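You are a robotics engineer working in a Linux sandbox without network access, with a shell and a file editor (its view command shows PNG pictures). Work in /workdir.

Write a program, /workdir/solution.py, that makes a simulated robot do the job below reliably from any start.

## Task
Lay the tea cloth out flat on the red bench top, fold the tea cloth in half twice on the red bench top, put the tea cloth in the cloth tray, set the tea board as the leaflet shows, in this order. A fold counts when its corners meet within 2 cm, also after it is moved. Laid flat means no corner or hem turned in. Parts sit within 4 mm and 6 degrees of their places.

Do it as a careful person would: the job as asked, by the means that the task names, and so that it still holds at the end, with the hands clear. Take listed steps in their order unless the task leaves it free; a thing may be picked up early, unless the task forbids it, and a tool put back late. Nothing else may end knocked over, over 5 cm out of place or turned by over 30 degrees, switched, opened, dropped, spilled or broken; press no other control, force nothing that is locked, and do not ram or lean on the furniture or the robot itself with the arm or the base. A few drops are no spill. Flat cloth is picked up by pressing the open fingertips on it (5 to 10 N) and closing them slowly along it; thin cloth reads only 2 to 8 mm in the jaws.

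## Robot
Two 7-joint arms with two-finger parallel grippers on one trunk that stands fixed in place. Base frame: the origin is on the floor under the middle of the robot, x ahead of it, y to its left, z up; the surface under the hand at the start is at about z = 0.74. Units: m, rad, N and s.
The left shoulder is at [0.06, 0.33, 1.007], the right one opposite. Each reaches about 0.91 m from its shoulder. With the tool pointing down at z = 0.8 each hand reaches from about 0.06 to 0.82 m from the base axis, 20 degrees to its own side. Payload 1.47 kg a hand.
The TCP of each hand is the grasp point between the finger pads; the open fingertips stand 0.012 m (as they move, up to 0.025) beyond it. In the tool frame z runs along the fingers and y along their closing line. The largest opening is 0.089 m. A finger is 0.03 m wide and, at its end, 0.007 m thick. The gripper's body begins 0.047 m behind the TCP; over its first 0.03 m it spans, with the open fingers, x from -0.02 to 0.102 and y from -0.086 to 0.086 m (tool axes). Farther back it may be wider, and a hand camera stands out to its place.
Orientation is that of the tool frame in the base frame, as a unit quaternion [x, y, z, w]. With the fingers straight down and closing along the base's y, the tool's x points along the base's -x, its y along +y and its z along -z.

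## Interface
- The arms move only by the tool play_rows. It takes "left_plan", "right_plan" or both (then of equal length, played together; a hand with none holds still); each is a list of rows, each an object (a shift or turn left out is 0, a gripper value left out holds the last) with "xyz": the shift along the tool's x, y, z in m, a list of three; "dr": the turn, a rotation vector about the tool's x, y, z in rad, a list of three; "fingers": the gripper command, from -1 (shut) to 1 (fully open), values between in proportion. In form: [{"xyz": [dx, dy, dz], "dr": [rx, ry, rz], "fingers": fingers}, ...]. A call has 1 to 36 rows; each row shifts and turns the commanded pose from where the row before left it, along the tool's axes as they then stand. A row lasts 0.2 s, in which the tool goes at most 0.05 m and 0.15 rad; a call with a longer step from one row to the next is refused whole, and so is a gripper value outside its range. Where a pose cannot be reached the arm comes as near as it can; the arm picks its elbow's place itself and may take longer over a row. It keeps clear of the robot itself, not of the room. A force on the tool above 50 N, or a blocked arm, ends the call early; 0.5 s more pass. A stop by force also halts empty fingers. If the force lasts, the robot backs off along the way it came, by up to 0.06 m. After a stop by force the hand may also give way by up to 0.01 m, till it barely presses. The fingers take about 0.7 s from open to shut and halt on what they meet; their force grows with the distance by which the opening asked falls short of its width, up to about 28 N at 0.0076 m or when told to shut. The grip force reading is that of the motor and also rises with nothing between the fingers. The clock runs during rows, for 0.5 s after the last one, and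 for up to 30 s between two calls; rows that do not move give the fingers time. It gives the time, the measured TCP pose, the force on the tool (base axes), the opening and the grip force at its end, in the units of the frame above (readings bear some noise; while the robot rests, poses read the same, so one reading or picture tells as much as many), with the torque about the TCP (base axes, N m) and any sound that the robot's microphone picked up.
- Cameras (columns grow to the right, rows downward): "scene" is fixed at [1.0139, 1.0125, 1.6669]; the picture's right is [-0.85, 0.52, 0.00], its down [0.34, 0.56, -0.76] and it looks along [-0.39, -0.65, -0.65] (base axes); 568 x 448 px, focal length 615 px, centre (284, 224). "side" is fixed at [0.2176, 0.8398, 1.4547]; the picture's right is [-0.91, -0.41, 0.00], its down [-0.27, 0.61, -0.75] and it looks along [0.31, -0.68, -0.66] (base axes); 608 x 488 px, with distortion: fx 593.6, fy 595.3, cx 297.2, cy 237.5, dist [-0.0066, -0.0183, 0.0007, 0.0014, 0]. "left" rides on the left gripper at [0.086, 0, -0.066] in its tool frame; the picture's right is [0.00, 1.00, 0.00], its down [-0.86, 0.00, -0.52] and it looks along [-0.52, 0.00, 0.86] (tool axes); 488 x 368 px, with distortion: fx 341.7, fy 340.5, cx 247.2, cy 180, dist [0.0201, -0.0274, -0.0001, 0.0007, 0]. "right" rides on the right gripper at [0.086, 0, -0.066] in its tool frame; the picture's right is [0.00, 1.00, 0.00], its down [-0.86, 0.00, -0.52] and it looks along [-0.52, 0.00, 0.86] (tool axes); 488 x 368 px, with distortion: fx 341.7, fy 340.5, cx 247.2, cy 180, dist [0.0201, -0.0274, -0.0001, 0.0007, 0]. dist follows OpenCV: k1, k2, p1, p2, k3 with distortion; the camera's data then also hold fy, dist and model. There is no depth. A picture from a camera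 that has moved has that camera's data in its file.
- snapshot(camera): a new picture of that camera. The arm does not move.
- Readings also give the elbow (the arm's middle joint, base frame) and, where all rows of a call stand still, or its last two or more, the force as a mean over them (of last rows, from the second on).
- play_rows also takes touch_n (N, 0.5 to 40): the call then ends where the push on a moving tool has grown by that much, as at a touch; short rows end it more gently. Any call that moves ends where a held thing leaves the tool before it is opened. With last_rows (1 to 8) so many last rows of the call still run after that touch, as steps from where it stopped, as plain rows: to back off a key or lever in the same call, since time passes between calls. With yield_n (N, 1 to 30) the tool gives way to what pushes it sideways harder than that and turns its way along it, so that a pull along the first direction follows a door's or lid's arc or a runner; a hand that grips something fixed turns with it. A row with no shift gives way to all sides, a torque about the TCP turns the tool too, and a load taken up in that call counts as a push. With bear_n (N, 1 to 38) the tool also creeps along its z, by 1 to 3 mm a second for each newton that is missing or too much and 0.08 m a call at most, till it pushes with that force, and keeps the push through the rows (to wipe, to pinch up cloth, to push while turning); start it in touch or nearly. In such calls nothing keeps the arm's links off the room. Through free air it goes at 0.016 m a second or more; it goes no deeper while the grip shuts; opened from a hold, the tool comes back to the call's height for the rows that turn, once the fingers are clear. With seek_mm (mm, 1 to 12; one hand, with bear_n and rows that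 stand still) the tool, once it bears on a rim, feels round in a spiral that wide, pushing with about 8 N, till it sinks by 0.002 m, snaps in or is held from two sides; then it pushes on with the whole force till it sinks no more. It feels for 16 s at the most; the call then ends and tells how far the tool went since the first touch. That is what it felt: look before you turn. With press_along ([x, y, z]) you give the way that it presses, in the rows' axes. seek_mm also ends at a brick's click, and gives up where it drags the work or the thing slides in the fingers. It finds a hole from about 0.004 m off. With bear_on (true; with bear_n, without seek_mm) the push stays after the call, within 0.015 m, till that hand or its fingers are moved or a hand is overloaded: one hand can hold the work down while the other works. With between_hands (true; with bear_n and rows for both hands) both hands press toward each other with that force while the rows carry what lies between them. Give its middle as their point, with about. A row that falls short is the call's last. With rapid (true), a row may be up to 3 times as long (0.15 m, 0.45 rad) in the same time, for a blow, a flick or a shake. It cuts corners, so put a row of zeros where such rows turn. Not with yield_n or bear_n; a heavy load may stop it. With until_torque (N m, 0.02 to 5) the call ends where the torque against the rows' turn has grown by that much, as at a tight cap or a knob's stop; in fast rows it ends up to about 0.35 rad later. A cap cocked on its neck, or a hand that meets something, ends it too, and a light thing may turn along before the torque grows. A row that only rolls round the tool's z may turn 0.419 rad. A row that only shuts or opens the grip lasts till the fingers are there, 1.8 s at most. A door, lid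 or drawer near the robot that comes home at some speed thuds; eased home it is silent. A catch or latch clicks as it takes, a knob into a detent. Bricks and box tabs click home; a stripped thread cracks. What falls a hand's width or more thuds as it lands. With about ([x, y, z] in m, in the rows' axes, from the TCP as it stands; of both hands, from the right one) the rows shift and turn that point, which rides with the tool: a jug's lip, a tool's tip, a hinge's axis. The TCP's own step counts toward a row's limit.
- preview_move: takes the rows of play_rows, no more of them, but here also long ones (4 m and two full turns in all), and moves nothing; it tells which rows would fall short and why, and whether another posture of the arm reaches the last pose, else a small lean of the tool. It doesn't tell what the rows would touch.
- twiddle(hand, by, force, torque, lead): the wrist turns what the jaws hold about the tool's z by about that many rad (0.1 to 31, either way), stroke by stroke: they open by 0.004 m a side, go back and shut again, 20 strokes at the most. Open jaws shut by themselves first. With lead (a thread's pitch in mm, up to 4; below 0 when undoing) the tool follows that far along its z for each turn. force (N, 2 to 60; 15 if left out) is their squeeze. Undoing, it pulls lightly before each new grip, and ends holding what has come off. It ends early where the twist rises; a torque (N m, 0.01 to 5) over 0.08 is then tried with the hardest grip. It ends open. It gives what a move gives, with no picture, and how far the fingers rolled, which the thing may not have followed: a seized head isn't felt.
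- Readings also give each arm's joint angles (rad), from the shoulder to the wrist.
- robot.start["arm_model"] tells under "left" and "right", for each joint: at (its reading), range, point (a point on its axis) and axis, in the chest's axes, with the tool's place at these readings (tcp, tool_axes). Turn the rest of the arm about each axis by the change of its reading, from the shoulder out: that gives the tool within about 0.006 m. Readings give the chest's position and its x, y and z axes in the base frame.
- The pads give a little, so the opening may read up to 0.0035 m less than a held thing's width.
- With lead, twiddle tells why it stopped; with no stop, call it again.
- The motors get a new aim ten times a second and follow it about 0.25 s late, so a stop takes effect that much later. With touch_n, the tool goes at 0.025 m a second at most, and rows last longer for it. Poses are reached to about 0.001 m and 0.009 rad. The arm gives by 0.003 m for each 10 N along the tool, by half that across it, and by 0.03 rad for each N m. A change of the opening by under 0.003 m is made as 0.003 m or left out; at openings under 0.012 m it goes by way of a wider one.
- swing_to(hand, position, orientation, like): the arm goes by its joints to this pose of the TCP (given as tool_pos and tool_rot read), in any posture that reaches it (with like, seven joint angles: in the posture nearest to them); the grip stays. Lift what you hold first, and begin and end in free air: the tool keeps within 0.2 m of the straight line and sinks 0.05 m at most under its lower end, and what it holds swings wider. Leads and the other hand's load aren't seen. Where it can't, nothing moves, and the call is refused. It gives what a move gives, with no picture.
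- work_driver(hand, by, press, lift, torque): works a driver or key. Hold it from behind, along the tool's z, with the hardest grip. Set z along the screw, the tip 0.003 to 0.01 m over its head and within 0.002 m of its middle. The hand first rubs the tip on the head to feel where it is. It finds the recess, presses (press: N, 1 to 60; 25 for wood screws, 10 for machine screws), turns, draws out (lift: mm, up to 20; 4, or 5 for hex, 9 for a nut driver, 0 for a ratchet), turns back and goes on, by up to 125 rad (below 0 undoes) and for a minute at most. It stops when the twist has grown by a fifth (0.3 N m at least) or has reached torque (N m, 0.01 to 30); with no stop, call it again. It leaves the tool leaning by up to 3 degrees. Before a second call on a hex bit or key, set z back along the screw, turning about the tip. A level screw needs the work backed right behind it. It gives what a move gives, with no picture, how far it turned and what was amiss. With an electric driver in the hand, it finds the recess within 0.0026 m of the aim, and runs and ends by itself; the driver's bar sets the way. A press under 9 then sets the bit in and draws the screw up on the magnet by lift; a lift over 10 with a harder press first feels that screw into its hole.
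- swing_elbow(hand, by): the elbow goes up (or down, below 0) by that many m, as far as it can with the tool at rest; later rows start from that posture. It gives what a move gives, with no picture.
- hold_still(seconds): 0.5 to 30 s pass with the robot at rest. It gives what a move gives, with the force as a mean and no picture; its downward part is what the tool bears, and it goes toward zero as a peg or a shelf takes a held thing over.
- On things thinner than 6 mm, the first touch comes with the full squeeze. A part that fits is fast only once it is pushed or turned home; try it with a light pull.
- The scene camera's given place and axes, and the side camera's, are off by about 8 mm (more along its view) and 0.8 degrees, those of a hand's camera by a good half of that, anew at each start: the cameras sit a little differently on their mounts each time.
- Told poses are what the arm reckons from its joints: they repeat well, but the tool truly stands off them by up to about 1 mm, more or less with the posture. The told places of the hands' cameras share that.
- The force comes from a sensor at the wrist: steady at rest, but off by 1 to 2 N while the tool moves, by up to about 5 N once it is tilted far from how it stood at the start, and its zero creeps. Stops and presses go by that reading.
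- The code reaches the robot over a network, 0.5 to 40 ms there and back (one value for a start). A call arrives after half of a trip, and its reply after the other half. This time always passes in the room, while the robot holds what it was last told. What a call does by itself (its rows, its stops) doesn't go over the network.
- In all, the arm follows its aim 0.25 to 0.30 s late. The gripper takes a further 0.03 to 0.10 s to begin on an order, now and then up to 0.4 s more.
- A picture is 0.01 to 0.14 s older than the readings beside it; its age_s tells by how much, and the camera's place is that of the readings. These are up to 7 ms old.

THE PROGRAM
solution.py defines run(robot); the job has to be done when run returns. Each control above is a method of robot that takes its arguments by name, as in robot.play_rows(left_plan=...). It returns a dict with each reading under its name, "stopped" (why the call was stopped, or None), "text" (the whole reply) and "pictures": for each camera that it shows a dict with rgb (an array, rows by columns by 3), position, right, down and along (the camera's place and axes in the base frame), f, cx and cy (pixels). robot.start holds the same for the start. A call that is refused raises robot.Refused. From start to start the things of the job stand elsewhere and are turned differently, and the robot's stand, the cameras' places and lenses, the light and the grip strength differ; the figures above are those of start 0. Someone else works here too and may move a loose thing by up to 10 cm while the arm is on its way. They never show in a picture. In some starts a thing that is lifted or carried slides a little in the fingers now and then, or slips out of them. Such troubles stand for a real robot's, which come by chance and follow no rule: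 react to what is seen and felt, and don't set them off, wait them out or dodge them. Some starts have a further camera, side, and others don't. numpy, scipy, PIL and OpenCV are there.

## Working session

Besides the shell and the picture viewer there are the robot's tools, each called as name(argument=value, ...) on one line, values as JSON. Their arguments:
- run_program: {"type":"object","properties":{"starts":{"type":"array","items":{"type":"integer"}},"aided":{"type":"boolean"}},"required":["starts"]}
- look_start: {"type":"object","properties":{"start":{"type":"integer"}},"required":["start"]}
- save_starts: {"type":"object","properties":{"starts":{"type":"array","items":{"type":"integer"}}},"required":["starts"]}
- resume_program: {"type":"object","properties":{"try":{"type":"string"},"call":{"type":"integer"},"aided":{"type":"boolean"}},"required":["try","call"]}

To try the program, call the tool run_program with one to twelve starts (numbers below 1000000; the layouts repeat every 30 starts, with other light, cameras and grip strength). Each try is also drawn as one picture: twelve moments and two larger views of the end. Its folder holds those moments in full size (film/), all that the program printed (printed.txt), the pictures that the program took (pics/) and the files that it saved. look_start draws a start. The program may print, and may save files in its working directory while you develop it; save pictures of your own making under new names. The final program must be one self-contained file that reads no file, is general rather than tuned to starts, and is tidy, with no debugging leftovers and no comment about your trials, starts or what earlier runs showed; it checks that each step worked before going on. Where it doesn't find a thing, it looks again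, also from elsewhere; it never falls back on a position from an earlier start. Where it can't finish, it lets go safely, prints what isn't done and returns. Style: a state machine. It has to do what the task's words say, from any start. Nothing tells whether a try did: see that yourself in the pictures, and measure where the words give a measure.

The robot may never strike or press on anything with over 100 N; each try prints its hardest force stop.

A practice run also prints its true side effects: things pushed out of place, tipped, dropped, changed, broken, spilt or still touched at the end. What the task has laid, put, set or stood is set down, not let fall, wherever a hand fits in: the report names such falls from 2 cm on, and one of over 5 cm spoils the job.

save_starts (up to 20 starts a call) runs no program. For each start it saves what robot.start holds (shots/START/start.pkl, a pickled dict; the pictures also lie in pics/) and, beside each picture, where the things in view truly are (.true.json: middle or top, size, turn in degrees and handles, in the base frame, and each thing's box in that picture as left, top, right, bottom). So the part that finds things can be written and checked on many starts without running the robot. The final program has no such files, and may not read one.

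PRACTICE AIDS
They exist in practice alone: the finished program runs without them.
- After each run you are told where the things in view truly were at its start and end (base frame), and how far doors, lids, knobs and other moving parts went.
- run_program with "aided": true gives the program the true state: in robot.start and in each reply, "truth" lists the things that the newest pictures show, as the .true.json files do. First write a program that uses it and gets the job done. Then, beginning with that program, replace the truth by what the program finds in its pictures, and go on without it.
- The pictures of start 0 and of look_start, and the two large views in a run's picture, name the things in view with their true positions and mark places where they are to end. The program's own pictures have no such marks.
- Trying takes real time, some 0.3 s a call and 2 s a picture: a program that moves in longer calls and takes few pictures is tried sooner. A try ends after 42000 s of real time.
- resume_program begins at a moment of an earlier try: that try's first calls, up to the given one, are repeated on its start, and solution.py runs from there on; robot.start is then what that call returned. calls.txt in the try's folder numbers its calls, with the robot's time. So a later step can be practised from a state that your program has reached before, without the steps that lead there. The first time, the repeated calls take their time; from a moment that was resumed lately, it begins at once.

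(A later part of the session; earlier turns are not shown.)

```bash
cd /workdir; sed -n 1,420p dev/m_cloth.py
```

```text
CLOTH_SIDE = 0.295
SHUT_TIP = tip_length(0.003)
PLEAT = 0.055
HEM_INSET = 0.014
BLUNT = 0.0105
TOW_RANGE = 0.085


def tips_at(hand, xy, height, yaw, lean=(0, 0)):
    """The pose with the shut fingertips at a height over a place of the bench."""
    return pose_at(hand, above(xy, height), yaw, lean, beyond=SHUT_TIP)


def outline_of(mask, grid):
    """The edge of a region, anticlockwise, as points 2 mm apart."""
    found = cv2.findContours(mask.astype(np.uint8), cv2.RETR_EXTERNAL, cv2.CHAIN_APPROX_NONE)[0]
    edge = max(found, key=len)[:, 0, ::-1].astype(float)
    edge = grid.low + grid.cell * ndimage.gaussian_filter1d(edge, 1.5, axis=0, mode="wrap")
    edge = np.vstack([edge, edge[:1]])
    run = np.r_[0, np.cumsum(norm(np.diff(edge, axis=0)))]
    even = np.arange(0, run[-1], 0.002)
    edge = np.c_[np.interp(even, run, edge[:, 0]), np.interp(even, run, edge[:, 1])]
    return edge if cv2.contourArea(edge.astype(np.float32), True) > 0 else edge[::-1]


def fit_line(points):
    way = np.linalg.svd(points - points.mean(0), full_matrices=False)[2][0]
    return points.mean(0), way * np.sign(way @ (points[-1] - points[0]) + 1e-12)


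def crossing(first, second):
    (p, e), (q, f) = first, second
    return p + e * np.linalg.solve(np.c_[e, -f], q - p)[0]


Hem = namedtuple("Hem", "way length")
Corner = namedtuple("Corner", "at hems skew index")


def corners_of(edge):
    """The corners of an outline, with the straight edges that leave them."""
    ahead, behind = np.roll(edge, -9, 0) - edge, np.roll(edge, 9, 0) - edge
    bend = np.arctan2(ahead[:, 0] * behind[:, 1] - ahead[:, 1] * behind[:, 0], (ahead * behind).sum(1)) % (2 * PI)
    corners = []
    for i in np.flatnonzero((bend == ndimage.minimum_filter1d(bend, 15, mode="wrap")) & (bend < 2.3)):
        lines, hems = [], []
        for way in (1, -1):
            points = edge[(i + way * np.arange(160)) % len(edge)]
            count = 10
            while count < 159:
                sag = (points[3:count + 1] - points[3]) @ across(unit(points[count + 1] - points[3]))
                if abs(sag).max() > 0.003 + 0.00005 * count:
                    break
                count += 1
            lines.append(fit_line(points[3:min(count, 36)]))
            hems.append(Hem(lines[-1][1], count * 0.002))
        angle = np.arccos(np.clip(hems[0].way @ hems[1].way, -1, 1))
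        if 0.5 < angle < 2.3:
            tip = crossing(*lines)
            corners.append(Corner(tip if norm(tip - edge[i]) < 0.008 else edge[i], hems, abs(angle - PI / 2), i))
    return corners


def quad_of(edge):
    """The four corners that the straight sides of a roughly rectangular outline make."""
    box = cv2.boxPoints(cv2.minAreaRect((edge * 1000).astype(np.float32))) / 1000
    lines = []
    for p, q in zip(box, np.roll(box, -1, 0)):
        along, off = (edge - p) @ unit(q - p) / norm(q - p), abs((edge - p) @ across(unit(q - p)))
        points = edge[(along > 0.1) & (along < 0.9) & (off < 0.03)]
        lines.append(fit_line(points if len(points) >= 10 else np.array([p, q])))
    return np.array([crossing(lines[i - 1], lines[i]) for i in range(4)])


class Sight:
    """The cloth as it lies in a picture."""

    def __init__(self, view, grid, allowed, level):
        image, shown = view.plan(grid, BENCH_Z + level, view.tints())
        mask = shown & allowed & (image[..., 0] > 0.3) & (image[..., 1] > -0.17) & (image[..., 2] > -0.9)
        mask = ndimage.binary_opening(ndimage.binary_closing(mask, iterations=2))
        mask = largest(ndimage.binary_fill_holes(mask))
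        self.area = mask.sum() * grid.cell ** 2
        if self.area < 0.004:
            raise Trouble("the cloth is not in view")
        self.edge = outline_of(mask, grid)
        self.centre = grid.points()[mask].mean(0)
        depth = ndimage.distance_transform_edt(mask)
        self.core = grid.points()[depth > 0.8 * depth.max()]
        self.inner = grid.points()[depth > min(0.028 / grid.cell, 0.8 * depth.max())]
        room = ndimage.distance_transform_edt(shown & allowed) * grid.cell
        self.corners = [c for c in corners_of(self.edge) if grid.sample(room, c.at) > 0.004]
        self.quad = quad_of(self.edge)
        self.sides = norm(self.quad - np.roll(self.quad, 1, 0))
        self.middles = (self.quad + np.roll(self.quad, 1, 0)) / 2
        self.tips, self.cuts = map(np.array, zip(*[self.corner_near(i) for i in range(4)]))

    def corner_near(self, i):
        """Where the hems at a corner of the quad meet, and how far short of that the cloth ends."""
        corner = self.quad[i]
        out = unit(unit(corner - self.quad[i - 1]) + unit(corner - self.quad[i - 3]))
        at = np.argmax(self.edge @ out)
        lines = [fit_line(self.edge[(at + way * np.arange(14, 34)) % len(self.edge)]) for way in (1, -1)]
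        if abs(lines[0][1] @ lines[1][1]) > 0.6:
            return corner, max((corner - self.edge[at]) @ out, 0.02)
        tip = crossing(*lines)
        return tip, (tip - self.edge[at]) @ out

    def dent(self):
        """How far the outline falls back from the quad, away from its corners."""
        inward = np.array([(self.edge - p) @ across(unit(q - p)) for p, q in zip(self.quad, np.roll(self.quad, -1, 0))])
        return abs(inward).min(0)[norm(self.edge[:, None] - self.quad).min(1) > 0.02].max()

    def open_share(self):
        return self.area / CLOTH_SIDE ** 2

    def is_flat(self):
        return self.open_share() > 0.97 and self.sides.min() > 0.285 and self.cuts.max() < BLUNT and self.dent() < 0.008

    def is_stack(self):
        return 0.12 < self.sides.min() and self.sides.max() < 0.175 and self.dent() < 0.02

    def best_hem(self):
        """The two corners that most likely end a whole hem, or None."""
        best = (-np.inf, None)
        for i, p in enumerate(self.corners):
            for q in self.corners[:i]:
                length, way = norm(q.at - p.at), unit(q.at - p.at)
                if 0.24 < length < 0.315 and min(max(h.way @ way for h in p.hems), max(-h.way @ way for h in q.hems)) > 0.9:
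                    score = sum(min(h.length, 0.15) for h in p.hems + q.hems) - 0.5 * (p.skew + q.skew) - 8 * max(0.288 - length, 0)
                    best = max(best, (score, (p, q)), key=lambda option: option[0])
        return best[1]

    def corner_pairs(self):
        """Pairs of corners that a slack hem may join, the likelier ones first."""
        pairs = []
        for p, q in permutations(self.corners, 2):
            path = np.roll(self.edge, -p.index, 0)[:(q.index - p.index) % len(self.edge) + 1]
            if len(path) < 165 and norm(q.at - p.at) > 0.11:
                sag = (path - p.at) @ across(unit(q.at - p.at))
                straight = sum(min(hem.length, 0.1) for hem in p.hems + q.hems)
                pairs.append((0.2 * (p.skew + q.skew) + 3 * sag.max() - straight, (p, q)))
        return [pair for _, pair in sorted(pairs, key=lambda option: option[0])]


def side_bearing(hand):
    """The way in which a hand faces the cloth that hangs from the other."""
    return -SIDE[hand] * (PI / 2 - 0.2)


def hanging_mask(view):
    """The cloth that hangs into a picture taken from the side."""
    image = view.tints()
    mask = (image[..., 0] > 0.25) & (image[..., 1] > -0.15) & (view.clear > 0)
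    return ndimage.binary_opening(ndimage.binary_closing(mask, iterations=2))


def hung_at(pose, offsets):
    """Where points of a hanging cloth are, given from the fingertips and turning with the hand."""
    return pose[:3] + SHUT_TIP * rotation(pose)[:, 2] + offsets @ Rot.from_euler("z", pose[3]).as_matrix().T


def tip_from_views(views, clear):
    """The low point of a hanging cloth at which most pictures show a tip before the clear bench."""
    cells = np.mgrid[-0.14:0.14:0.004, -0.14:0.14:0.004, 0.012:0.13:0.004].reshape(3, -1).T
    offsets = cells - [0, 0, hung_at(views[-1][1], np.zeros(3))[2] - BENCH_Z]
    votes = np.zeros(len(cells))
    for view, pose in views:
        mask = hanging_mask(view)
        under = cv2.dilate(np.roll(mask, 1, 0).astype(np.uint8), np.ones((10, 21), np.uint8), anchor=(10, 9))
        tips = np.argwhere(mask & (under == 0))[:, ::-1]
        tips = tips[clear(view.ground(tips, BENCH_Z))] if len(tips) else tips
        pixels = view.project(hung_at(pose, offsets))
        if len(tips):
            votes += np.exp(-spatial.KDTree(tips).query(pixels, distance_upper_bound=30)[0] ** 2 / 200)
        votes -= np.minimum(lookup(ndimage.distance_transform_edt(~mask & (view.clear > 0)), pixels) / 20, 1) ** 2
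    best = np.argmax(np.where(votes > 1.3, votes - 20 * cells[:, 2], -np.inf))
    dbg(log, "votes", votes[best], cells[best])
    return offsets[best] if votes[best] > 1.3 else None


def lay_track(length, drag):
    """How far a hand still has to go, and its height, as it lays down what hangs from it."""
    arc = [(1.0, 1.0, 1.0), (0.66, 0.79, 0.5), (0.24, 0.39, 0.3), (0.06, 0.16, 0.2)]
    return ([(length + drag + 0.025, length + 0.025)]
            + [(length * far + drag * share, length * high) for far, high, share in arc] + [(0, 0.01)])


class Cloth:
    """Looks at the cloth, pinches it and lets it go."""

    def __init__(self, arms, bench):
        self.arms, self.bench = arms, bench
        self.inward = {}

    def look(self, hand, at, distance=0.5, level=0.002, within=None):
        grid = Grid(at - 0.3, at + 0.3, 0.0015)
        self.arms.move({hand: view_pose(above(at - [0.06 * distance, 0], 0), distance, PI, hand=hand)}, width=OPEN)
        view = self.arms.view(hand)
        sight = Sight(view, grid, within.distance(grid.points()) < 0.04 if within else self.bench.open_cells(grid), level)
        dbg(show_sight, self, view, sight, grid)
        return sight

    def retire(self, hands):
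        self.arms.shift(hands, [0, 0, 0.1])
        self.arms.park(hands)

    def holds(self, hand):
        return 0.0006 < self.arms.width(hand) < 0.012

    def let_go(self):
        """Lays down whatever hangs from the hands, and takes them away."""
        arms, zone = self.arms, self.bench.zone
        holders = [hand for hand in HANDS if self.holds(hand) and arms.tip(hand)[2] > BENCH_Z + 0.04]
        away = [hand for hand in HANDS if hand not in holders and norm(arms.pose(hand)[:3] - arms.rest[hand][:3]) > 0.03]
        for hand in away:
            arms.grip([hand], np.clip(arms.width(hand) + 0.02, 0.05, OPEN))
        for hand in sorted(away, key=lambda hand: -arms.pose(hand)[0]):
            arms.shift([hand], [0, 0, max(BENCH_Z + 0.16 - arms.pose(hand)[2], 0)], step=0.02, rapid=False)
            arms.park([hand])
        if holders:
            arms.move({hand: [tips_at(hand, zone + [far, SIDE[hand] * 0.1], high, arms.pose(hand)[3])
                              for far, high in ((0.05, 0.3), (0.02, 0.15), (-0.1, 0.03))] for hand in holders}, step=0.03, rapid=False)
            arms.grip(holders, 0.05)
            arms.shift(holders, [0, 0, 0.05], step=0.02, rapid=False)
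            self.retire(holders)

    def grip_yaw(self, hand, place, way, turn=None):
        """The yaw for jaws that close along a way; with a turn, they are to lay out the cloth afterwards."""
        ends = [] if turn is None else [self.bench.zone + [x, SIDE[hand] * 0.15] for x in (-0.15, 0.15)]
        changes = np.array([0] + [turn + easy_yaw(hand, place) - easy_yaw(hand, end) for end in ends])

        def cost(yaw):
            strain = abs(twist(hand, place, yaw) + changes).max()
            facing = heading(yaw + (turn or 0))
            distances, heights = self.bench.surroundings(place - 0.09 * heading(yaw))
            return (max(strain, 2.2) + 10 * max(strain - 2.8, 0) + max(facing[1] * SIDE[hand], 0) + 0.05 * facing[0]
                    + 100 * max(0.045 - distances[heights > 0.07].min(), 0))
        return min((angle_of(way) + PI / 2, angle_of(way) - PI / 2), key=cost)

    def strain(self, places, yaws):
        """How hard it is for both hands to work at these places at once."""
        gap = min(arm_gap({hand: tips_at(hand, places[hand], z, yaws[hand]) for hand in HANDS}) for z in (0, 0.12))
        return 10 * sum(max(reach(hand, places[hand]) - 0.66, 0) for hand in HANDS) + 100 * max(0.01 - gap, 0)

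    def pinch(self, grips, width, lead=1.0, lift=0.025):
        """Gathers a pleat. Each hand's grip is the place of its outer finger, the way to its inner
        finger and its yaw; with a lead of 1 the inner finger stays put, with 0 both move alike."""
        arms = self.arms
        ways = {}
        for hand, (place, inward, yaw) in grips.items():
            middle = place + inward * (width / 2 + 0.0035)
            ways[hand] = [pose_at(hand, above(middle, z), yaw, beyond=tip_length(width)) for z in (0.12, 0.035)]
        arms.move(ways, width=width)
        for hand in grips:
            arms.shift([hand], [0, 0, BENCH_Z - 0.008 - arms.tip(hand)[2]], step=0.005, touch_n=3)
        self.inward.update({hand: rotation(arms.pose(hand)).T @ np.r_[grips[hand][1], 0] for hand in grips})
        self.slide_jaws(grips, np.r_[np.arange(width, 0.0125, -0.006), 0], lead, 9)
        arms.shift(grips, [0, 0, lift], step=0.0125)
        dbg(st, arms, "held", grips)
        if not all(self.holds(hand) for hand in grips):
            raise Trouble("the pinch holds no cloth")

    def slide_jaws(self, hands, widths, lead, force):
        plans = {hand: [{}, {}] + [{"fingers": finger_command(new), "xyz": (self.inward[hand] * lead * (old - new) / 2).tolist()}
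                                   for old, new in zip(widths, widths[1:])] + [{}] for hand in hands}
        self.arms.play(plans, bear_n=force)

    def unpinch(self, hands, width=PLEAT, lead=1.0, floor=0.002):
        """Presses the pleats down and draws them out again."""
        arms = self.arms
        arms.move({hand: arms.pose(hand) + [0, 0, BENCH_Z + floor - arms.tip(hand)[2], 0, 0, 0] for hand in hands}, step=0.01)
        self.slide_jaws(hands, np.r_[0.003, np.arange(0.012, width + 0.008, 0.006)], lead, 6)
        arms.shift(hands, [0, 0, 0.04], step=0.02, rapid=False)

    def slip_off(self, hand, width, *then):
        """Opens a hand a little and draws it back along its fingers."""
        arms = self.arms
        arms.grip([hand], width)
        pose = arms.pose(hand)
        arms.move({hand: [pose - np.r_[0.033 * rotation(pose)[:, 2], 0, 0, 0], *then]}, step=0.02)


class Spreader(Cloth):
    """Gets the cloth to lie flat."""

    def take_up(self, sight, turn):
        """Takes the cloth by the top of a heap, or else by a pleat, and lifts it. Returns the hand."""
        arms = self.arms
        place = sight.core[np.argmax(sight.core @ heading(turn))]
        hand = "left" if reach("left", place) < max(reach("right", place), 0.62) else "right"
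        arms.move({OTHER[hand]: arms.rest[OTHER[hand]]})
        if sight.open_share() < 0.6:
            arms.move({hand: [tips_at(hand, place, z, PI) for z in (0.13, 0.075)]}, width=0.04)
            arms.move({hand: tips_at(hand, place, 0.02, PI)}, step=0.005, touch_n=2)
            arms.grip([hand], 0)
            dbg(st, arms, "ridge", [hand])
        if not self.holds(hand):
            self.pinch({hand: (place - [0, 0.03], heading(PI / 2), PI)}, 0.06, 0)
        arms.move({hand: [tips_at(hand, place, 0.42, PI), self.hang(hand, 0.42)]}, step=0.03)
        return hand

    def hang(self, holder, height, turn=0.0):
        """The pose in which a hand lets the cloth hang over the work place."""
        return tips_at(holder, self.bench.zone, height, easy_yaw(holder, self.bench.zone) + SIDE[holder] * turn)

    def hanging_tip(self, holder, height):
        """Turns the hanging cloth before the other hand's camera. Returns its lowest tip."""
        arms, viewer, zone = self.arms, OTHER[holder], self.bench.zone
        post = view_pose(above(zone, 0.1), 0.36, side_bearing(viewer), -0.55)
        plane = np.mgrid[-0.12:0.12:0.004, 0.004:0.1:0.004]
        plane = above(zone, 0) + plane[0, ..., None] * np.r_[across(heading(post[3])), 0] + plane[1, ..., None] * [0, 0, 1]
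        for _ in range(5):
            arms.move({holder: self.hang(holder, height, 2.0), viewer: post})
            view = arms.view(viewer, 0.8)
            cloth = lookup(hanging_mask(view), view.project(plane))
            lowest = plane[cloth][:, 2].min() - BENCH_Z if cloth.sum() > 20 else 0.145
            height = float(np.clip(height + 0.055 - lowest, 0.16, 0.47))
            if 0.006 < lowest < 0.1:
                break
        views = []
        for turn in np.linspace(2.0, -1.0, 6):
            arms.move({holder: self.hang(holder, height, turn)})
            views.append((arms.view(viewer, 0.6), arms.pose(holder)))
        tip = tip_from_views(views, lambda points: abs(points[:, :2] - zone).max(1) < 0.22)
        dbg(check_tip, self, views, tip)
        if tip is None:
            raise Trouble("no tip of the hanging cloth shows")
        return tip

    def take_tip(self, holder, tip):
        """The free hand takes a hanging tip from the side, and the holder lets go. Returns who holds."""
        arms, taker = self.arms, OTHER[holder]
        length = -tip[2]
        way = heading(side_bearing(taker))
        ahead = np.r_[way, 0]
        pose = min((self.hang(holder, length + 0.13, turn) for turn in np.linspace(-1.0, 2.2, 17)),
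                   key=lambda pose: hung_at(pose, tip) @ ahead + 0.005 * heading(pose[3])[1] * SIDE[holder])
        aim = hung_at(pose, tip) + [0, 0, 0.012]

        def sideways(point):
            return pose_at(taker, point, angle_of(way), way * (PI / 2 - 0.3), beyond=0.008)

        arms.move({holder: pose, taker: sideways(aim - 0.15 * ahead + [0, 0, 0.04])})
        arms.move({taker: sideways(aim - 0.06 * ahead)}, width=0.075)
        arms.move({taker: sideways(aim)}, step=0.02)
        arms.grip([taker], 0)
        dbg(st, arms, "air")
        if not self.holds(taker):
            arms.shift([taker], -0.15 * ahead + [0, 0, 0.04], width=OPEN)
            return holder
        span = max(0.75 * length, 0.1)
        arms.move({hand: tips_at(hand, self.bench.zone + [0, SIDE[hand] * span / 2], 0.4, -SIDE[hand] * PI / 2, [0, -SIDE[hand] * 0.45])
                   for hand in HANDS}, step=0.03)
        arms.grip([holder], OPEN)
        arms.shift([holder], [0, SIDE[holder] * 0.15, 0.03])
        return taker

    def look_past(self, holder):
        """Looks at the cloth with the free hand, and returns the corners that show."""
        corners = self.look(OTHER[holder], self.bench.zone - [0, SIDE[holder] * 0.03]).corners
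        if not corners:
            raise Trouble("no corner of the cloth shows")
        return corners

    def hoist(self, holder):
        self.arms.move({holder: self.hang(holder, 0.44), OTHER[holder]: self.arms.rest[OTHER[holder]]})
        if self.arms.askew(holder):
            self.arms.swing(holder, self.hang(holder, 0.44))
        if not self.holds(holder):
            raise Trouble("the cloth has left the hand")

    def lay_kite(self, holder, length, turn):
        """Lays down what hangs from one hand, so that its lowest corner trails flat. Returns that corner."""
        bench, side = self.bench, SIDE[holder]
        end = np.array([max(bench.zone[0] - 0.2, bench.near + 0.01), bench.zone[1] + side * 0.15])
        while reach(holder, end) < 0.29:
            end[0] += 0.005
        depth = min(bench.far - 0.04, bench.zone[0] + 0.2) - end[0]
        trail = heading(-side * max(np.arccos(min(depth / (length + 0.07), 1)), 0.5))
        poses = [tips_at(holder, end + trail * far, high, -side * (PI / 2 + turn)) for far, high in lay_track(length, 0.045)]
        self.hoist(holder)
        self.arms.move({holder: poses[0]})
        self.arms.move({holder: poses[1:]}, step=0.03)
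        return max(self.look_past(holder), key=lambda corner: corner.at @ trail)

    def pinch_hem(self, hand, corner, hem, width, skip=0.0):
        """Pinches along a hem while the other hand holds the cloth."""
        way, other = corner.hems[hem].way, corner.hems[1 - hem].way
        place = corner.at + way * (0.008 + skip) + HEM_INSET * unit(other - way * (other @ way))
        turn = wrap(PI / 2 - angle_of(SIDE[hand] * (place + way * width - self.arms.tip(OTHER[hand])[:2])))
        self.pinch({hand: (place, way, self.grip_yaw(hand, place, way, turn))}, width)

    def side_corner(self, holder):
        """The corner that lies a hem's length from a hand, and the number of that hem; or None."""
        held, found = self.arms.tip(holder)[:2], []
        for corner in self.look_past(holder):
            aims = [hem.way @ unit(held - corner.at) for hem in corner.hems]
            hem = int(np.argmax(aims))
            if (0.2 < norm(held - corner.at) < 0.325 and corner.skew < 0.35 and aims[hem] > 0.8
                    and corner.hems[hem].length > 0.07 and corner.hems[1 - hem].length > 0.025):
                found.append((corner, hem))
        return max(found, key=lambda option: option[0].at[0], default=None)

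    def open_kite(self, holder, length, turn, least):
        """From a hold on one corner, lays the cloth out by a second one. Returns whether that one showed.
        It goes on only if the trailing corner has a straight hem of the least length."""
        hand = OTHER[holder]
        corner = self.lay_kite(holder, length, turn)
        hem = int(corner.hems[1].length > corner.hems[0].length)
        dbg(log, "kite", turn, [h.length for h in corner.hems])
        if corner.hems[hem].length < least:
            return False
        self.pinch_hem(hand, corner, hem, 0.07, np.clip(corner.hems[hem].length - 0.085, 0, 0.05))
        self.lay_pair(1, 0.255, 0.42, holder)
        self.unpinch([hand])
        self.retire([hand])
        found = self.side_corner(holder)
        if not found:
            return False
```

```bash
cd /workdir; sed -n 421,800p dev/m_cloth.py
```

```text
        corner, hem = found
        self.pinch_hem(hand, corner, hem, PLEAT)
        self.lay_pair(-1, 0.29, 0.32, holder, SIDE[holder] * 0.04)
        self.arms.grip([holder], 0.05)
        self.retire([holder])
        self.unpinch([hand])
        self.retire([hand])
        return True

    def stretch(self, most):
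        arms = self.arms
        apart = arms.tip("left") - arms.tip("right")
        arms.move({hand: arms.pose(hand) + np.r_[SIDE[hand] * unit(apart) * (most - norm(apart)) / 2, 0, 0, 0] for hand in HANDS},
                  step=0.005, touch_n=1.5)
        dbg(log, "stretch", norm(apart), norm(arms.tip("left") - arms.tip("right")))
        return norm(arms.tip("left") - arms.tip("right"))

    def lay_pair(self, trail, length, most, holder=None, aside=0.0):
        """Lifts what both hands hold, squares it to the robot and lays it down, trailing to +x or -x.
        A holder has a corner, not a pleat."""
        arms, zone = self.arms, self.bench.zone
        apart = (arms.tip("left") - arms.tip("right"))[:2]
        middle = (arms.tip("left") + arms.tip("right"))[:2] / 2
        turn = wrap(PI / 2 - angle_of(apart))
        yaws = {hand: arms.pose(hand)[3] for hand in HANDS}
        turns = {hand: twist(hand, zone, -SIDE[hand] * PI / 2) - twist(hand, zone, yaws[hand]) if hand == holder else turn for hand in HANDS}

        def both(centre, high, span, done, lean):
            line = heading(angle_of(apart) + done * turn)
            return {hand: tips_at(hand, centre + SIDE[hand] * line * span / 2, high, yaws[hand] + done * turns[hand],
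                                  -SIDE[hand] * lean * line) for hand in HANDS}

        def follow(stages, step):
            arms.move({hand: [stage[hand] for stage in stages] for hand in HANDS}, step=step)

        def crowding(end):
            places = [end + [0, SIDE[hand] * (most - 0.04 + 0.1 * (hand != holder)) / 2] for hand in HANDS]
            return max(0.025 - self.bench.surroundings(places)[0].min(), 0)

        x = max(zone[0] - trail * (CLOTH_SIDE / 2 - HEM_INSET), 0.28)
        end = min((np.array([x, zone[1] + aside + shift]) for shift in (0, 0.02, -0.02, 0.04, -0.04, 0.06, -0.06)), key=crowding)
        room = self.bench.far - 0.03 - end[0] if trail > 0 else end[0] - 0.2
        track = lay_track(length, np.clip(room - length - 0.025, 0.01, 0.05))
        start, top = end + [trail * track[0][0], 0], track[0][1] + 0.02
        span = min(norm(apart) - 0.005, 0.29)
        lifted = middle + 0.6 * (zone - middle)
        follow([both(middle, 0.08, span, 0, 0.1), both(lifted, top, span, 0, 0.2)]
               + [both(lifted + done * (start - lifted), top, span, done, 0.2) for done in (0.25, 0.5, 0.75, 1)], 0.035)
        span = self.stretch(most) - 0.004
        follow([both(end + [trail * far, 0], high, span, 1, 0.2 * min(high / 0.1, 1)) for far, high in track[:-1]]
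               + [both(end, 0.028, span, 1, 0), both(end, 0.006, span - 0.03, 1, 0)], 0.03)

    def drag(self, ways, width):
        """Presses each hand on the cloth at the first of its poses, and takes it through the others."""
        arms = self.arms
        arms.move({hand: [way[0] + [0, 0, z, 0, 0, 0] for z in (0.14, 0.05)] for hand, way in ways.items()}, width=width)
        for hand in ways:
            arms.shift([hand], [0, 0, -0.063], step=0.005, touch_n=3)
        dbg(st, arms, "pressed", list(ways))
        if max(arms.tip(hand)[2] for hand in ways) > BENCH_Z + 0.025:
            raise Trouble("something hard lies under the cloth")
        arms.move({hand: way + np.array([0, 0, arms.pose(hand)[2] - way[0][2], 0, 0, 0]) for hand, way in ways.items()}, step=0.015, bear_n=5)
        dbg(st, arms, "drawn", list(ways))
        self.lift_off(list(ways))

    def lift_off(self, hands):
        """Takes hands off the cloth, slowly at first."""
        self.arms.nudge({hand: [np.array([0, 0, z]) for z in (0.0007,) * 5 + (0.01, 0.02)] for hand in hands})
        self.retire(hands)

    def slide_way(self, sight, points, way, most):
        """The poses, by hand, for sliding the cloth by the foremost of some points as far as there is room, and how far that is."""
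        offsets = points - sight.centre
        place = points[np.argmax(offsets @ way - 0.7 * abs(offsets @ across(way)))]
        runs = np.linspace(0, most, int(most / 0.02) + 2)
        outlines = sight.edge[::8] + runs[:, None, None] * way
        room = np.minimum(self.bench.surroundings(outlines)[0].min(-1), self.bench.inset(outlines))
        free = (room > np.minimum(room[0] - 0.002, 0.008)).all(1)
        options = []
        for hand, turn in product(HANDS, (0, 0.8, -0.8, 1.5, -1.5)):
            places = place + runs[:, None] * way
            poses = np.array([tips_at(hand, at, 0.003, easy_yaw(hand, places.mean(0)) + turn) for at in places])
            gaps = self.bench.gaps(poses, 0.03)
            count = max(np.argmin(np.r_[free & (gaps > 0.007) & (abs(reach(hand, places) - 0.505) < 0.225), False]), 1)
            options.append((runs[count - 1] + min(gaps[:count].min(), 0.02) - 0.05 * abs(reach(hand, places).mean() - 0.47) - 0.003 * abs(turn),
                            {hand: poses[:count]}, runs[count - 1]))
        return max(options, key=lambda option: option[0])[1:]

    def slide_heap(self, sight):
        """Slides the cloth as it lies to the work place. Returns whether the way was free."""
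        by = self.bench.zone - sight.centre
        ways, run = self.slide_way(sight, sight.core, unit(by), norm(by))
        dbg(log, "slide", by, run)
        if run > 0.03:
            self.drag(ways, 0.03)
        return run > 0.03

    def shift_heap(self, sight):
        """Slides the cloth away from what stands by it, or else lifts it away."""
        bench = self.bench
        options = [(way, *self.slide_way(sight, sight.core, way, 0.16)) for way in FAN[::2]]
        _, ways, run = max(options, key=lambda option: 2 * option[2] - norm(sight.centre + option[2] * option[0] - bench.zone))
        dbg(log, "shift", run)
        if run > 0.07:
            self.drag(ways, 0.03)
            return
        places = bench.zone + np.mgrid[-0.1:0.11:0.02, -0.2:0.21:0.02].reshape(2, -1).T
        room = np.min([bench.surroundings(places)[0].min(-1), bench.inset(places), norm(places - sight.centre)], axis=0)
        hand = self.take_up(sight, 0)
        self.arms.move({hand: [tips_at(hand, places[np.argmax(room)], z, PI) for z in (0.42, 0.04)]}, step=0.03)
        self.arms.grip([hand], 0.05)
        self.arms.shift([hand], [0, 0, 0.05], step=0.02, rapid=False)
        self.retire([hand])

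    def tow(self, sight, tried):
        """Slides the cloth away from a blunt corner or a short side, so that what is turned under rolls out.
        It favours ways that were not tried lately, and returns the one it took, or None."""
        middle = sight.quad.mean(0)
        blunt = np.clip((sight.cuts - 0.006) / 0.012, 0, 1.5)
        short = np.clip((CLOTH_SIDE - norm(sight.middles - np.roll(sight.middles, 2, 0))) / 0.02, 0, 1.5)
        options = []
        for start, need in zip([*sight.quad, *sight.middles], [*blunt, *(short + 0.4 * (blunt + np.roll(blunt, 1)))]):
            way, off = unit(middle - start), sight.centre - self.bench.zone
            ways, run = self.slide_way(sight, sight.inner, way, np.sqrt(max(TOW_RANGE ** 2 - (off @ across(way)) ** 2, 0)) - off @ way)
            if run > 0.05:
                options.append(((need + 0.4) * min(run, 0.11) / (1 + 3 * sum(max(way @ old - 0.5, 0) * 2 for old in tried)), way, ways, run))
        if not options:
            return None
        _, way, ways, run = max(options, key=lambda option: option[0])
        dbg(log, "tow", way, run, list(ways), "blunt", blunt, "short", short)
        self.drag(ways, 0.03)
        return way

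    def draw_ways(self, left, right, body):
        """The cost and each hand's poses for drawing two corners apart and square to the robot, in the work place."""
        left, right = (corner.at + 0.02 * unit(corner.hems[0].way + corner.hems[1].way) for corner in (left, right))
        middle, turn = (left + right) / 2, wrap(PI / 2 - angle_of(left - right))
        end = self.bench.zone + [0.11 * np.sign(across(left - right) @ (body - middle)), 0]
        shares = np.linspace(0, 1, 7)
        spans = np.maximum(np.interp(shares, [0, 0.4, 1], [0, 0.24, 0.275]), norm(left - right))

        def way(hand, offset):
            poses = []
            for share, span in zip(shares, spans):
                inward = -SIDE[hand] * turned(unit(left - right), share * turn)
                spot, yaw = middle + share * (end - middle) - inward * span / 2, angle_of(inward) + offset
                lean = tips_at(hand, spot, 0, yaw, np.interp(span, [0.17, 0.26], [0.3, 0.01]) * inward)[4:]
                poses.append(tips_at(hand, spot + 0.027 * lean, 0.003, yaw, lean))
            twists = np.unwrap([twist(hand, pose, pose[3]) for pose in poses])
            return (0.3 * abs(offset) + 10 * max(abs(twists).max() - 2.6, 0) + 5 * max(norm(poses[0][4:]) - 0.5, 0)
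                    + 1000 * max(0.012 - self.bench.gaps(poses, 0.014).min(), 0)), np.array(poses)

        costs, ways = zip(*[min((way(hand, offset) for offset in np.linspace(-1.5, 1.5, 7)), key=lambda option: option[0]) for hand in HANDS])
        gap = min(arm_gap(dict(zip(HANDS, poses))) for poses in zip(*ways))
        return sum(costs) + 0.5 * abs(turn) + 300 * max(-gap, 0), dict(zip(HANDS, ways))

    def draw_hem(self, sight):
        """Presses on two corners and draws the hem between them straight. Returns whether it had room for that."""
        pairs = [sight.best_hem()] if sight.best_hem() else sight.corner_pairs()[:3]
        pairs = dbg(pick_pairs, self, sight, pairs)
        for pair in pairs:
            cost, ways = min((self.draw_ways(*ends, sight.centre) for ends in (pair, pair[::-1])), key=lambda option: option[0])
            dbg(log, "draw cost %.2f" % cost)
            if cost < 5:
                self.drag(ways, 0.014)
                return True
        return False

    def hem_grips(self, ends, body, skip):
        """How hard it is to pinch a hem near both its ends, the grips for that, and
        the way in which the cloth trails if it keeps the same face up."""
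        options = []
        for left, right in (ends, ends[::-1]):
            line = unit(left - right)
            turn = wrap(PI / 2 - angle_of(line))
            side = np.sign(across(line) @ (body - left))
            places = {hand: corner + side * HEM_INSET * across(line) - SIDE[hand] * skip * line for hand, corner in zip(HANDS, (left, right))}
            yaws = {hand: self.grip_yaw(hand, places[hand], line, turn) for hand in HANDS}
            grips = {hand: (places[hand], -SIDE[hand] * line, yaws[hand]) for hand in HANDS}
            options.append((0.5 * abs(turn) + self.strain({hand: places[hand] - SIDE[hand] * PLEAT * line for hand in HANDS}, yaws), grips, -side))
        dbg(log, "hem cost %.2f" % min(o[0] for o in options))
        return min(options, key=lambda option: option[0])

    def lay_anew(self, ends, body):
        """Takes the cloth by both ends of a hem and lays it out again."""
        _, grips, trail = self.hem_grips(ends, body, 0.008)
        self.pinch(grips, PLEAT)
        self.lay_pair(trail, 0.285, norm(self.arms.tip("left") - self.arms.tip("right")) + 0.03)
        self.unpinch(HANDS)
        self.retire(HANDS)

    def pull_apart(self, tips, cuts):
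        """Holds the cloth down near the blunter of two opposite corners and draws out the other one.
        Then the first hand goes outward, just clear of the cloth, and turns out a flap that may lie on top."""
        arms = self.arms
        insets = 0.035 + np.minimum(2 * np.maximum(cuts - 0.005, 0), 0.12)
        insets[np.argmin(cuts)] += 0.008
        options = []
        for order in ((0, 1), (1, 0)):
            ends = dict(zip(HANDS, order))
            outward = {hand: unit(tips[end] - tips[1 - end]) for hand, end in ends.items()}
            places = {hand: tips[end] - insets[end] * outward[hand] for hand, end in ends.items()}
            yaws = {hand: self.grip_yaw(hand, places[hand], outward[hand]) for hand in HANDS}
            options.append((self.strain(places, yaws) - outward["left"][1], ends, outward, places, yaws))
        _, ends, outward, places, yaws = min(options, key=lambda option: option[0])
        arms.move({hand: [tips_at(hand, places[hand], z, yaws[hand]) for z in (0.1, 0.025)] for hand in HANDS}, width=0.014)
        for hand in HANDS:
            arms.shift([hand], [0, 0, -0.033], step=0.005, touch_n=2)
        drawer = next(hand for hand in HANDS if ends[hand] == np.argmin(cuts))
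        holder = OTHER[drawer]
        pull = np.clip(0.43 - norm(tips[0] - tips[1]), 0.014, 0.06)
        count = int(pull / 0.006) + 1
        arms.nudge({hand: [np.zeros(3)] + [np.r_[outward[hand] * pull / count * (hand == drawer), 0]] * count for hand in HANDS}, bear_n=4)
        dbg(st, arms, "pulled")
        if cuts.max() > 0.008:
            count = int((insets[ends[holder]] + 0.012) / 0.008) + 1
            arms.nudge({holder: [np.array([0, 0, 0.001])] * 3 + [np.r_[0.008 * outward[holder], 0]] * count})
            dbg(st, arms, "swept", [holder])
        self.lift_off(HANDS)

    def smooth(self, sight, wide):
        """Draws out both diagonals, the one with the blunter corner last. With wide, it also sweeps where a side is short."""
        shortfall = CLOTH_SIDE - 0.008 - np.minimum(sight.sides, np.roll(sight.sides, -1))
        cuts = np.maximum(sight.cuts, np.minimum(0.7 * shortfall, 0.025) * wide)
        for i in sorted((0, 1), key=lambda i: cuts[i::2].max()):
            self.pull_apart(sight.tips[i::2], cuts[i::2])


class Folder(Cloth):
    """Folds the flat cloth and puts it away."""

    def fold_first(self, sight):
        """Lifts the middle line at both hems and lays the halves down together, keeping hold of it.
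        Returns where the loose corners should lie."""
        arms = self.arms
        ends = {hand: sight.middles[np.argmax(SIDE[hand] * sight.middles[:, 1])] for hand in HANDS}
        line = unit(ends["left"] - ends["right"])
        ends = {hand: ends[hand] - SIDE[hand] * 0.012 * line for hand in HANDS}
        way, todo = across(line), HANDS
        for aside in (0, 0.003, -0.003):
            self.pinch({hand: (ends[hand] + way * (aside - 0.0235), way, angle_of(-SIDE[hand] * line)) for hand in todo}, 0.04, 0, 0.01)
            todo = [hand for hand in todo if arms.width(hand) > 0.005]
            if not todo:
                break
            self.unpinch(todo, 0.04, 0)
        else:
            raise Trouble("the middle line does not come up cleanly")
        half = np.array([0, norm(ends["left"] - ends["right"]) / 2])
        track = lay_track(0.137, 0.03)
        ways = {}
        for hand in HANDS:
            lay = [tips_at(hand, self.bench.fold + SIDE[hand] * half - [far, 0], max(high, 0.02), -SIDE[hand] * PI / 2,
                           [-0.8 * (1 - (high - 0.01) / track[0][1]), 0]) for far, high in track]
            ways[hand] = [tips_at(hand, arms.tip(hand), 0.19, arms.pose(hand)[3]), lay[0] + [0, 0, 0.03, 0, 0, 0], *lay]
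        arms.move({hand: way[:3] for hand, way in ways.items()}, step=0.03)
        arms.wait(0.5)
        arms.move({hand: way[3:] for hand, way in ways.items()}, step=0.02)
        return self.bench.fold + np.array([[-0.129, -CLOTH_SIDE / 2], [-0.129, CLOTH_SIDE / 2]])

    def loose_corners(self, expected):
        """The loose corners at the right and the left end of the once-folded cloth."""
        corners = self.look("left", expected.mean(0) + [0.04, 0], 0.42).corners
        found = np.array([min([corner.at for corner in corners] + [place + 1], key=lambda at: norm(at - place)) for place in expected])
        dbg(log, "loose", found, "off", (found - expected) * 1000)
        if norm(found - expected).max() > 0.04:
            raise Trouble("the first fold is not clean")
        return found

    def fold_second(self, corners):
        """The left hand raises the fold, so that the right can take the short side by its faces and turn it over."""
        arms, chord, depth = self.arms, 0.074, 0.026
        self.slip_off("left", 0.016, tips_at("left", arms.tip("left") + [0.02, 0, 0], 0.12, -PI / 2))
        corners = self.loose_corners(corners)
        along = unit(corners[1] - corners[0])
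        back = -across(along)

        def at(a, b):
            return corners[0] + a * along + b * back

        def ridge(a, b, high, lean=0.4):
            return tips_at("left", at(a, b), high, angle_of(-along), -0.5 * along - lean * back)

        def side(a, high):
            return pose_at("right", above(at(a, 0.084), high), angle_of(-back) + 0.55, 0.8 * along, tip_length(0.04))

        arms.move({"left": ridge(0.117, 0.135, 0.14)}, width=0.045)
        arms.move({"right": tips_at("right", at(0.024, 0.107), 0.06, angle_of(along), -0.5 * back), "left": ridge(0.117, 0.135, 0.1)}, step=0.02)
        arms.move({"left": ridge(0.085, 0.11, 0.025)}, step=0.015)
        arms.grip(["left"], 0)
        dbg(st, arms, "ridge", ["left"])
        if not self.holds("left"):
            raise Trouble("the fold was missed")
        self.slip_off("right", 0.016, tips_at("right", at(-0.05, 0.13), 0.13, angle_of(along) + 0.3, 0.3 * along - 0.2 * back), side(-0.05, 0.1))
        arms.move({"left": ridge(0.091, 0.0975, 0.054)}, step=0.015)
        for low in (0.022, 0.018, 0.027):
            arms.move({"right": side(-0.04, 0.04)}, width=0.04)
            dbg(side_shot, arms, "right", "raised")
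            arms.move({"right": [side(-0.02, low), side(depth, low)]}, step=0.01)
            arms.grip(["right"], 0)
            dbg(st, arms, "side", ["right"])
            if arms.width("right") > min(arms.width("left"), 0.0025) - 0.00025:
                break
            arms.grip(["right"], 0.04)
            arms.move({"right": side(-0.02, low)}, step=0.01, rapid=False)
        else:
            raise Trouble("the short side was not taken whole")
        arms.move({"right": tips_at("right", at(depth, chord), 0.024, angle_of(-back), 0.7 * along), "left": ridge(0.077, 0.122, 0.018, 0.6)}, step=0.01)
        self.slip_off("left", 0.02, ridge(0.177, 0.14, 0.15, 0))
        corners = self.loose_corners(corners)
        along = unit(corners[1] - corners[0])
        back = -across(along)
        depth, chord = np.array([along, back]) @ (arms.tip("right")[:2] - corners[0]) + [0, 0.005]
        length = norm(corners[1] - corners[0]) + 0.45 * np.clip(0.033 - depth, -0.01, 0.025)
        dbg(log, "chord %.3f depth %.3f length %.3f" % (chord, depth, norm(corners[1] - corners[0])))
        arms.park(["left"])
        path = ((0.054, 0, 0.05, 0.4), (0.11, 0, 0.05, 0.2), (length - 0.09, 0, 0.04, 0.15), (length - 0.036, 0, 0.028, 0.15),
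                (length - 0.022, 0, 0.022, 0.05), (length - 0.011, 0, 0.018, -0.45))
        path = dbg(fold_path, path, length)
        way = [tips_at("right", at(a, chord + b), high, angle_of(-back), lean * along) for a, b, high, lean in path]
        arms.move({"right": way}, step=0.02)
        dbg(scene_spread, arms, "held")
        self.slip_off("right", 0.02, tips_at("right", at(length + 0.012, chord), 0.1, angle_of(-back)))
        self.retire(["right"])
        return at(0.75 * length, chord)

    def squeeze_edge(self, edge, way, yaw):
        """Takes all layers at an edge, with one finger on them and the other on the bench. Returns how far in it holds."""
        arms = self.arms
        for depth in (0.043, 0.05):
            width = depth + 0.008
            middle = edge + way * (depth - width / 2)
            arms.move({"left": [pose_at("left", above(middle, z), yaw, 0.1 * way, tip_length(width)) for z in (0.08, 0.035)]}, width=width)
            arms.shift(["left"], [0, 0, BENCH_Z - 0.008 - arms.tip("left")[2]], step=0.005, touch_n=3)
            self.inward["left"] = rotation(arms.pose("left")).T @ np.r_[way, 0]
            self.slide_jaws(["left"], np.r_[np.arange(width, 0.0125, -0.004), 0], 1, 7)
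            dbg(st, arms, "shut", ["left"])
            arms.shift(["left"], [0, 0, 0.025], step=0.0125)
            dbg(st, arms, "edge", ["left"])
            if 0.0028 < arms.width("left") < 0.013:
                return depth
            self.unpinch(["left"], width, 1, 0.004)
        raise Trouble("the grip does not hold all layers")

    def stow(self, sight):
        """Takes the folded cloth by the edge of its first fold and draws it into the tray, with its hems trailing."""
        arms, bench, tray = self.arms, self.bench, self.bench.tray
        centre, edge = sight.quad.mean(0), sight.middles[np.argmax(sight.middles[:, 0])]
        way = unit(sight.middles[np.argmin(sight.middles[:, 0])] - edge)

        def effort(option):
            yaw, turn = option
            trail = turned(way, turn)
            first = twist("left", centre, yaw)
            last = first + turn + easy_yaw("left", centre) - easy_yaw("left", tray.centre)
            poses = [tips_at("left", tray.centre + far * trail, high, yaw + turn, 0.1 * trail) for far, high in ((-0.04, 0.01), (0.14, 0.12))]
            distances, heights = bench.surroundings(tray.centre + 0.15 * trail)
            return (0.3 * abs(turn) + 0.1 * heading(yaw)[1] + 10 * max(abs(first) - 2.4, abs(last) - 2.4, 0)
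                    + 10 * abs(poses[0][4:] @ trail - 0.1) + 3 * norm(poses[0][4:]) + 2 * norm(poses[1][4:])
                    + 50 * max(0.09 - distances[heights > 0.04].min(), 0) + 20 * max(0.08 - bench.inset(tray.centre + 0.15 * trail), 0))

        yaw, turn = min(((angle_of(way) + side * PI / 2, wrap(tray.yaw + k * PI / 2 - angle_of(way))) for side in (-1, 1) for k in range(4)), key=effort)
        arms.move({"left": tips_at("left", edge, 0.14, yaw)})
        depth = self.squeeze_edge(edge, way, yaw)
        goal, trail, length = tray.centre + turned(edge + (depth - 0.007) * way - centre, turn), turned(way, turn), CLOTH_SIDE / 2 - depth
        lean = tips_at("left", goal - 0.02 * trail, 0, yaw + turn, 0.1 * trail)[4:]
        dbg(log, "stow yaw %.2f turn %.2f" % (yaw, turn), "lean", lean, "trail", trail)
        rim = (tray.centre - goal) @ trail + TRAY_SIZE[0] / 2
        track = ((rim + 0.04, length + 0.08), (rim + 0.035, length + 0.015), (rim - 0.02, 0.075), (rim - 0.07, 0.045), (0.025, 0.026), (0, 0.014))
        arms.move({"left": [tips_at("left", arms.tip("left"), length + 0.08, yaw)]
                   + [tips_at("left", goal + far * trail, high, yaw + turn, lean) for far, high in track]}, step=0.025)
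        dbg(st, arms, "in tray", ["left"])
        self.unpinch(["left"], depth + 0.004, 1, 0.009)
```

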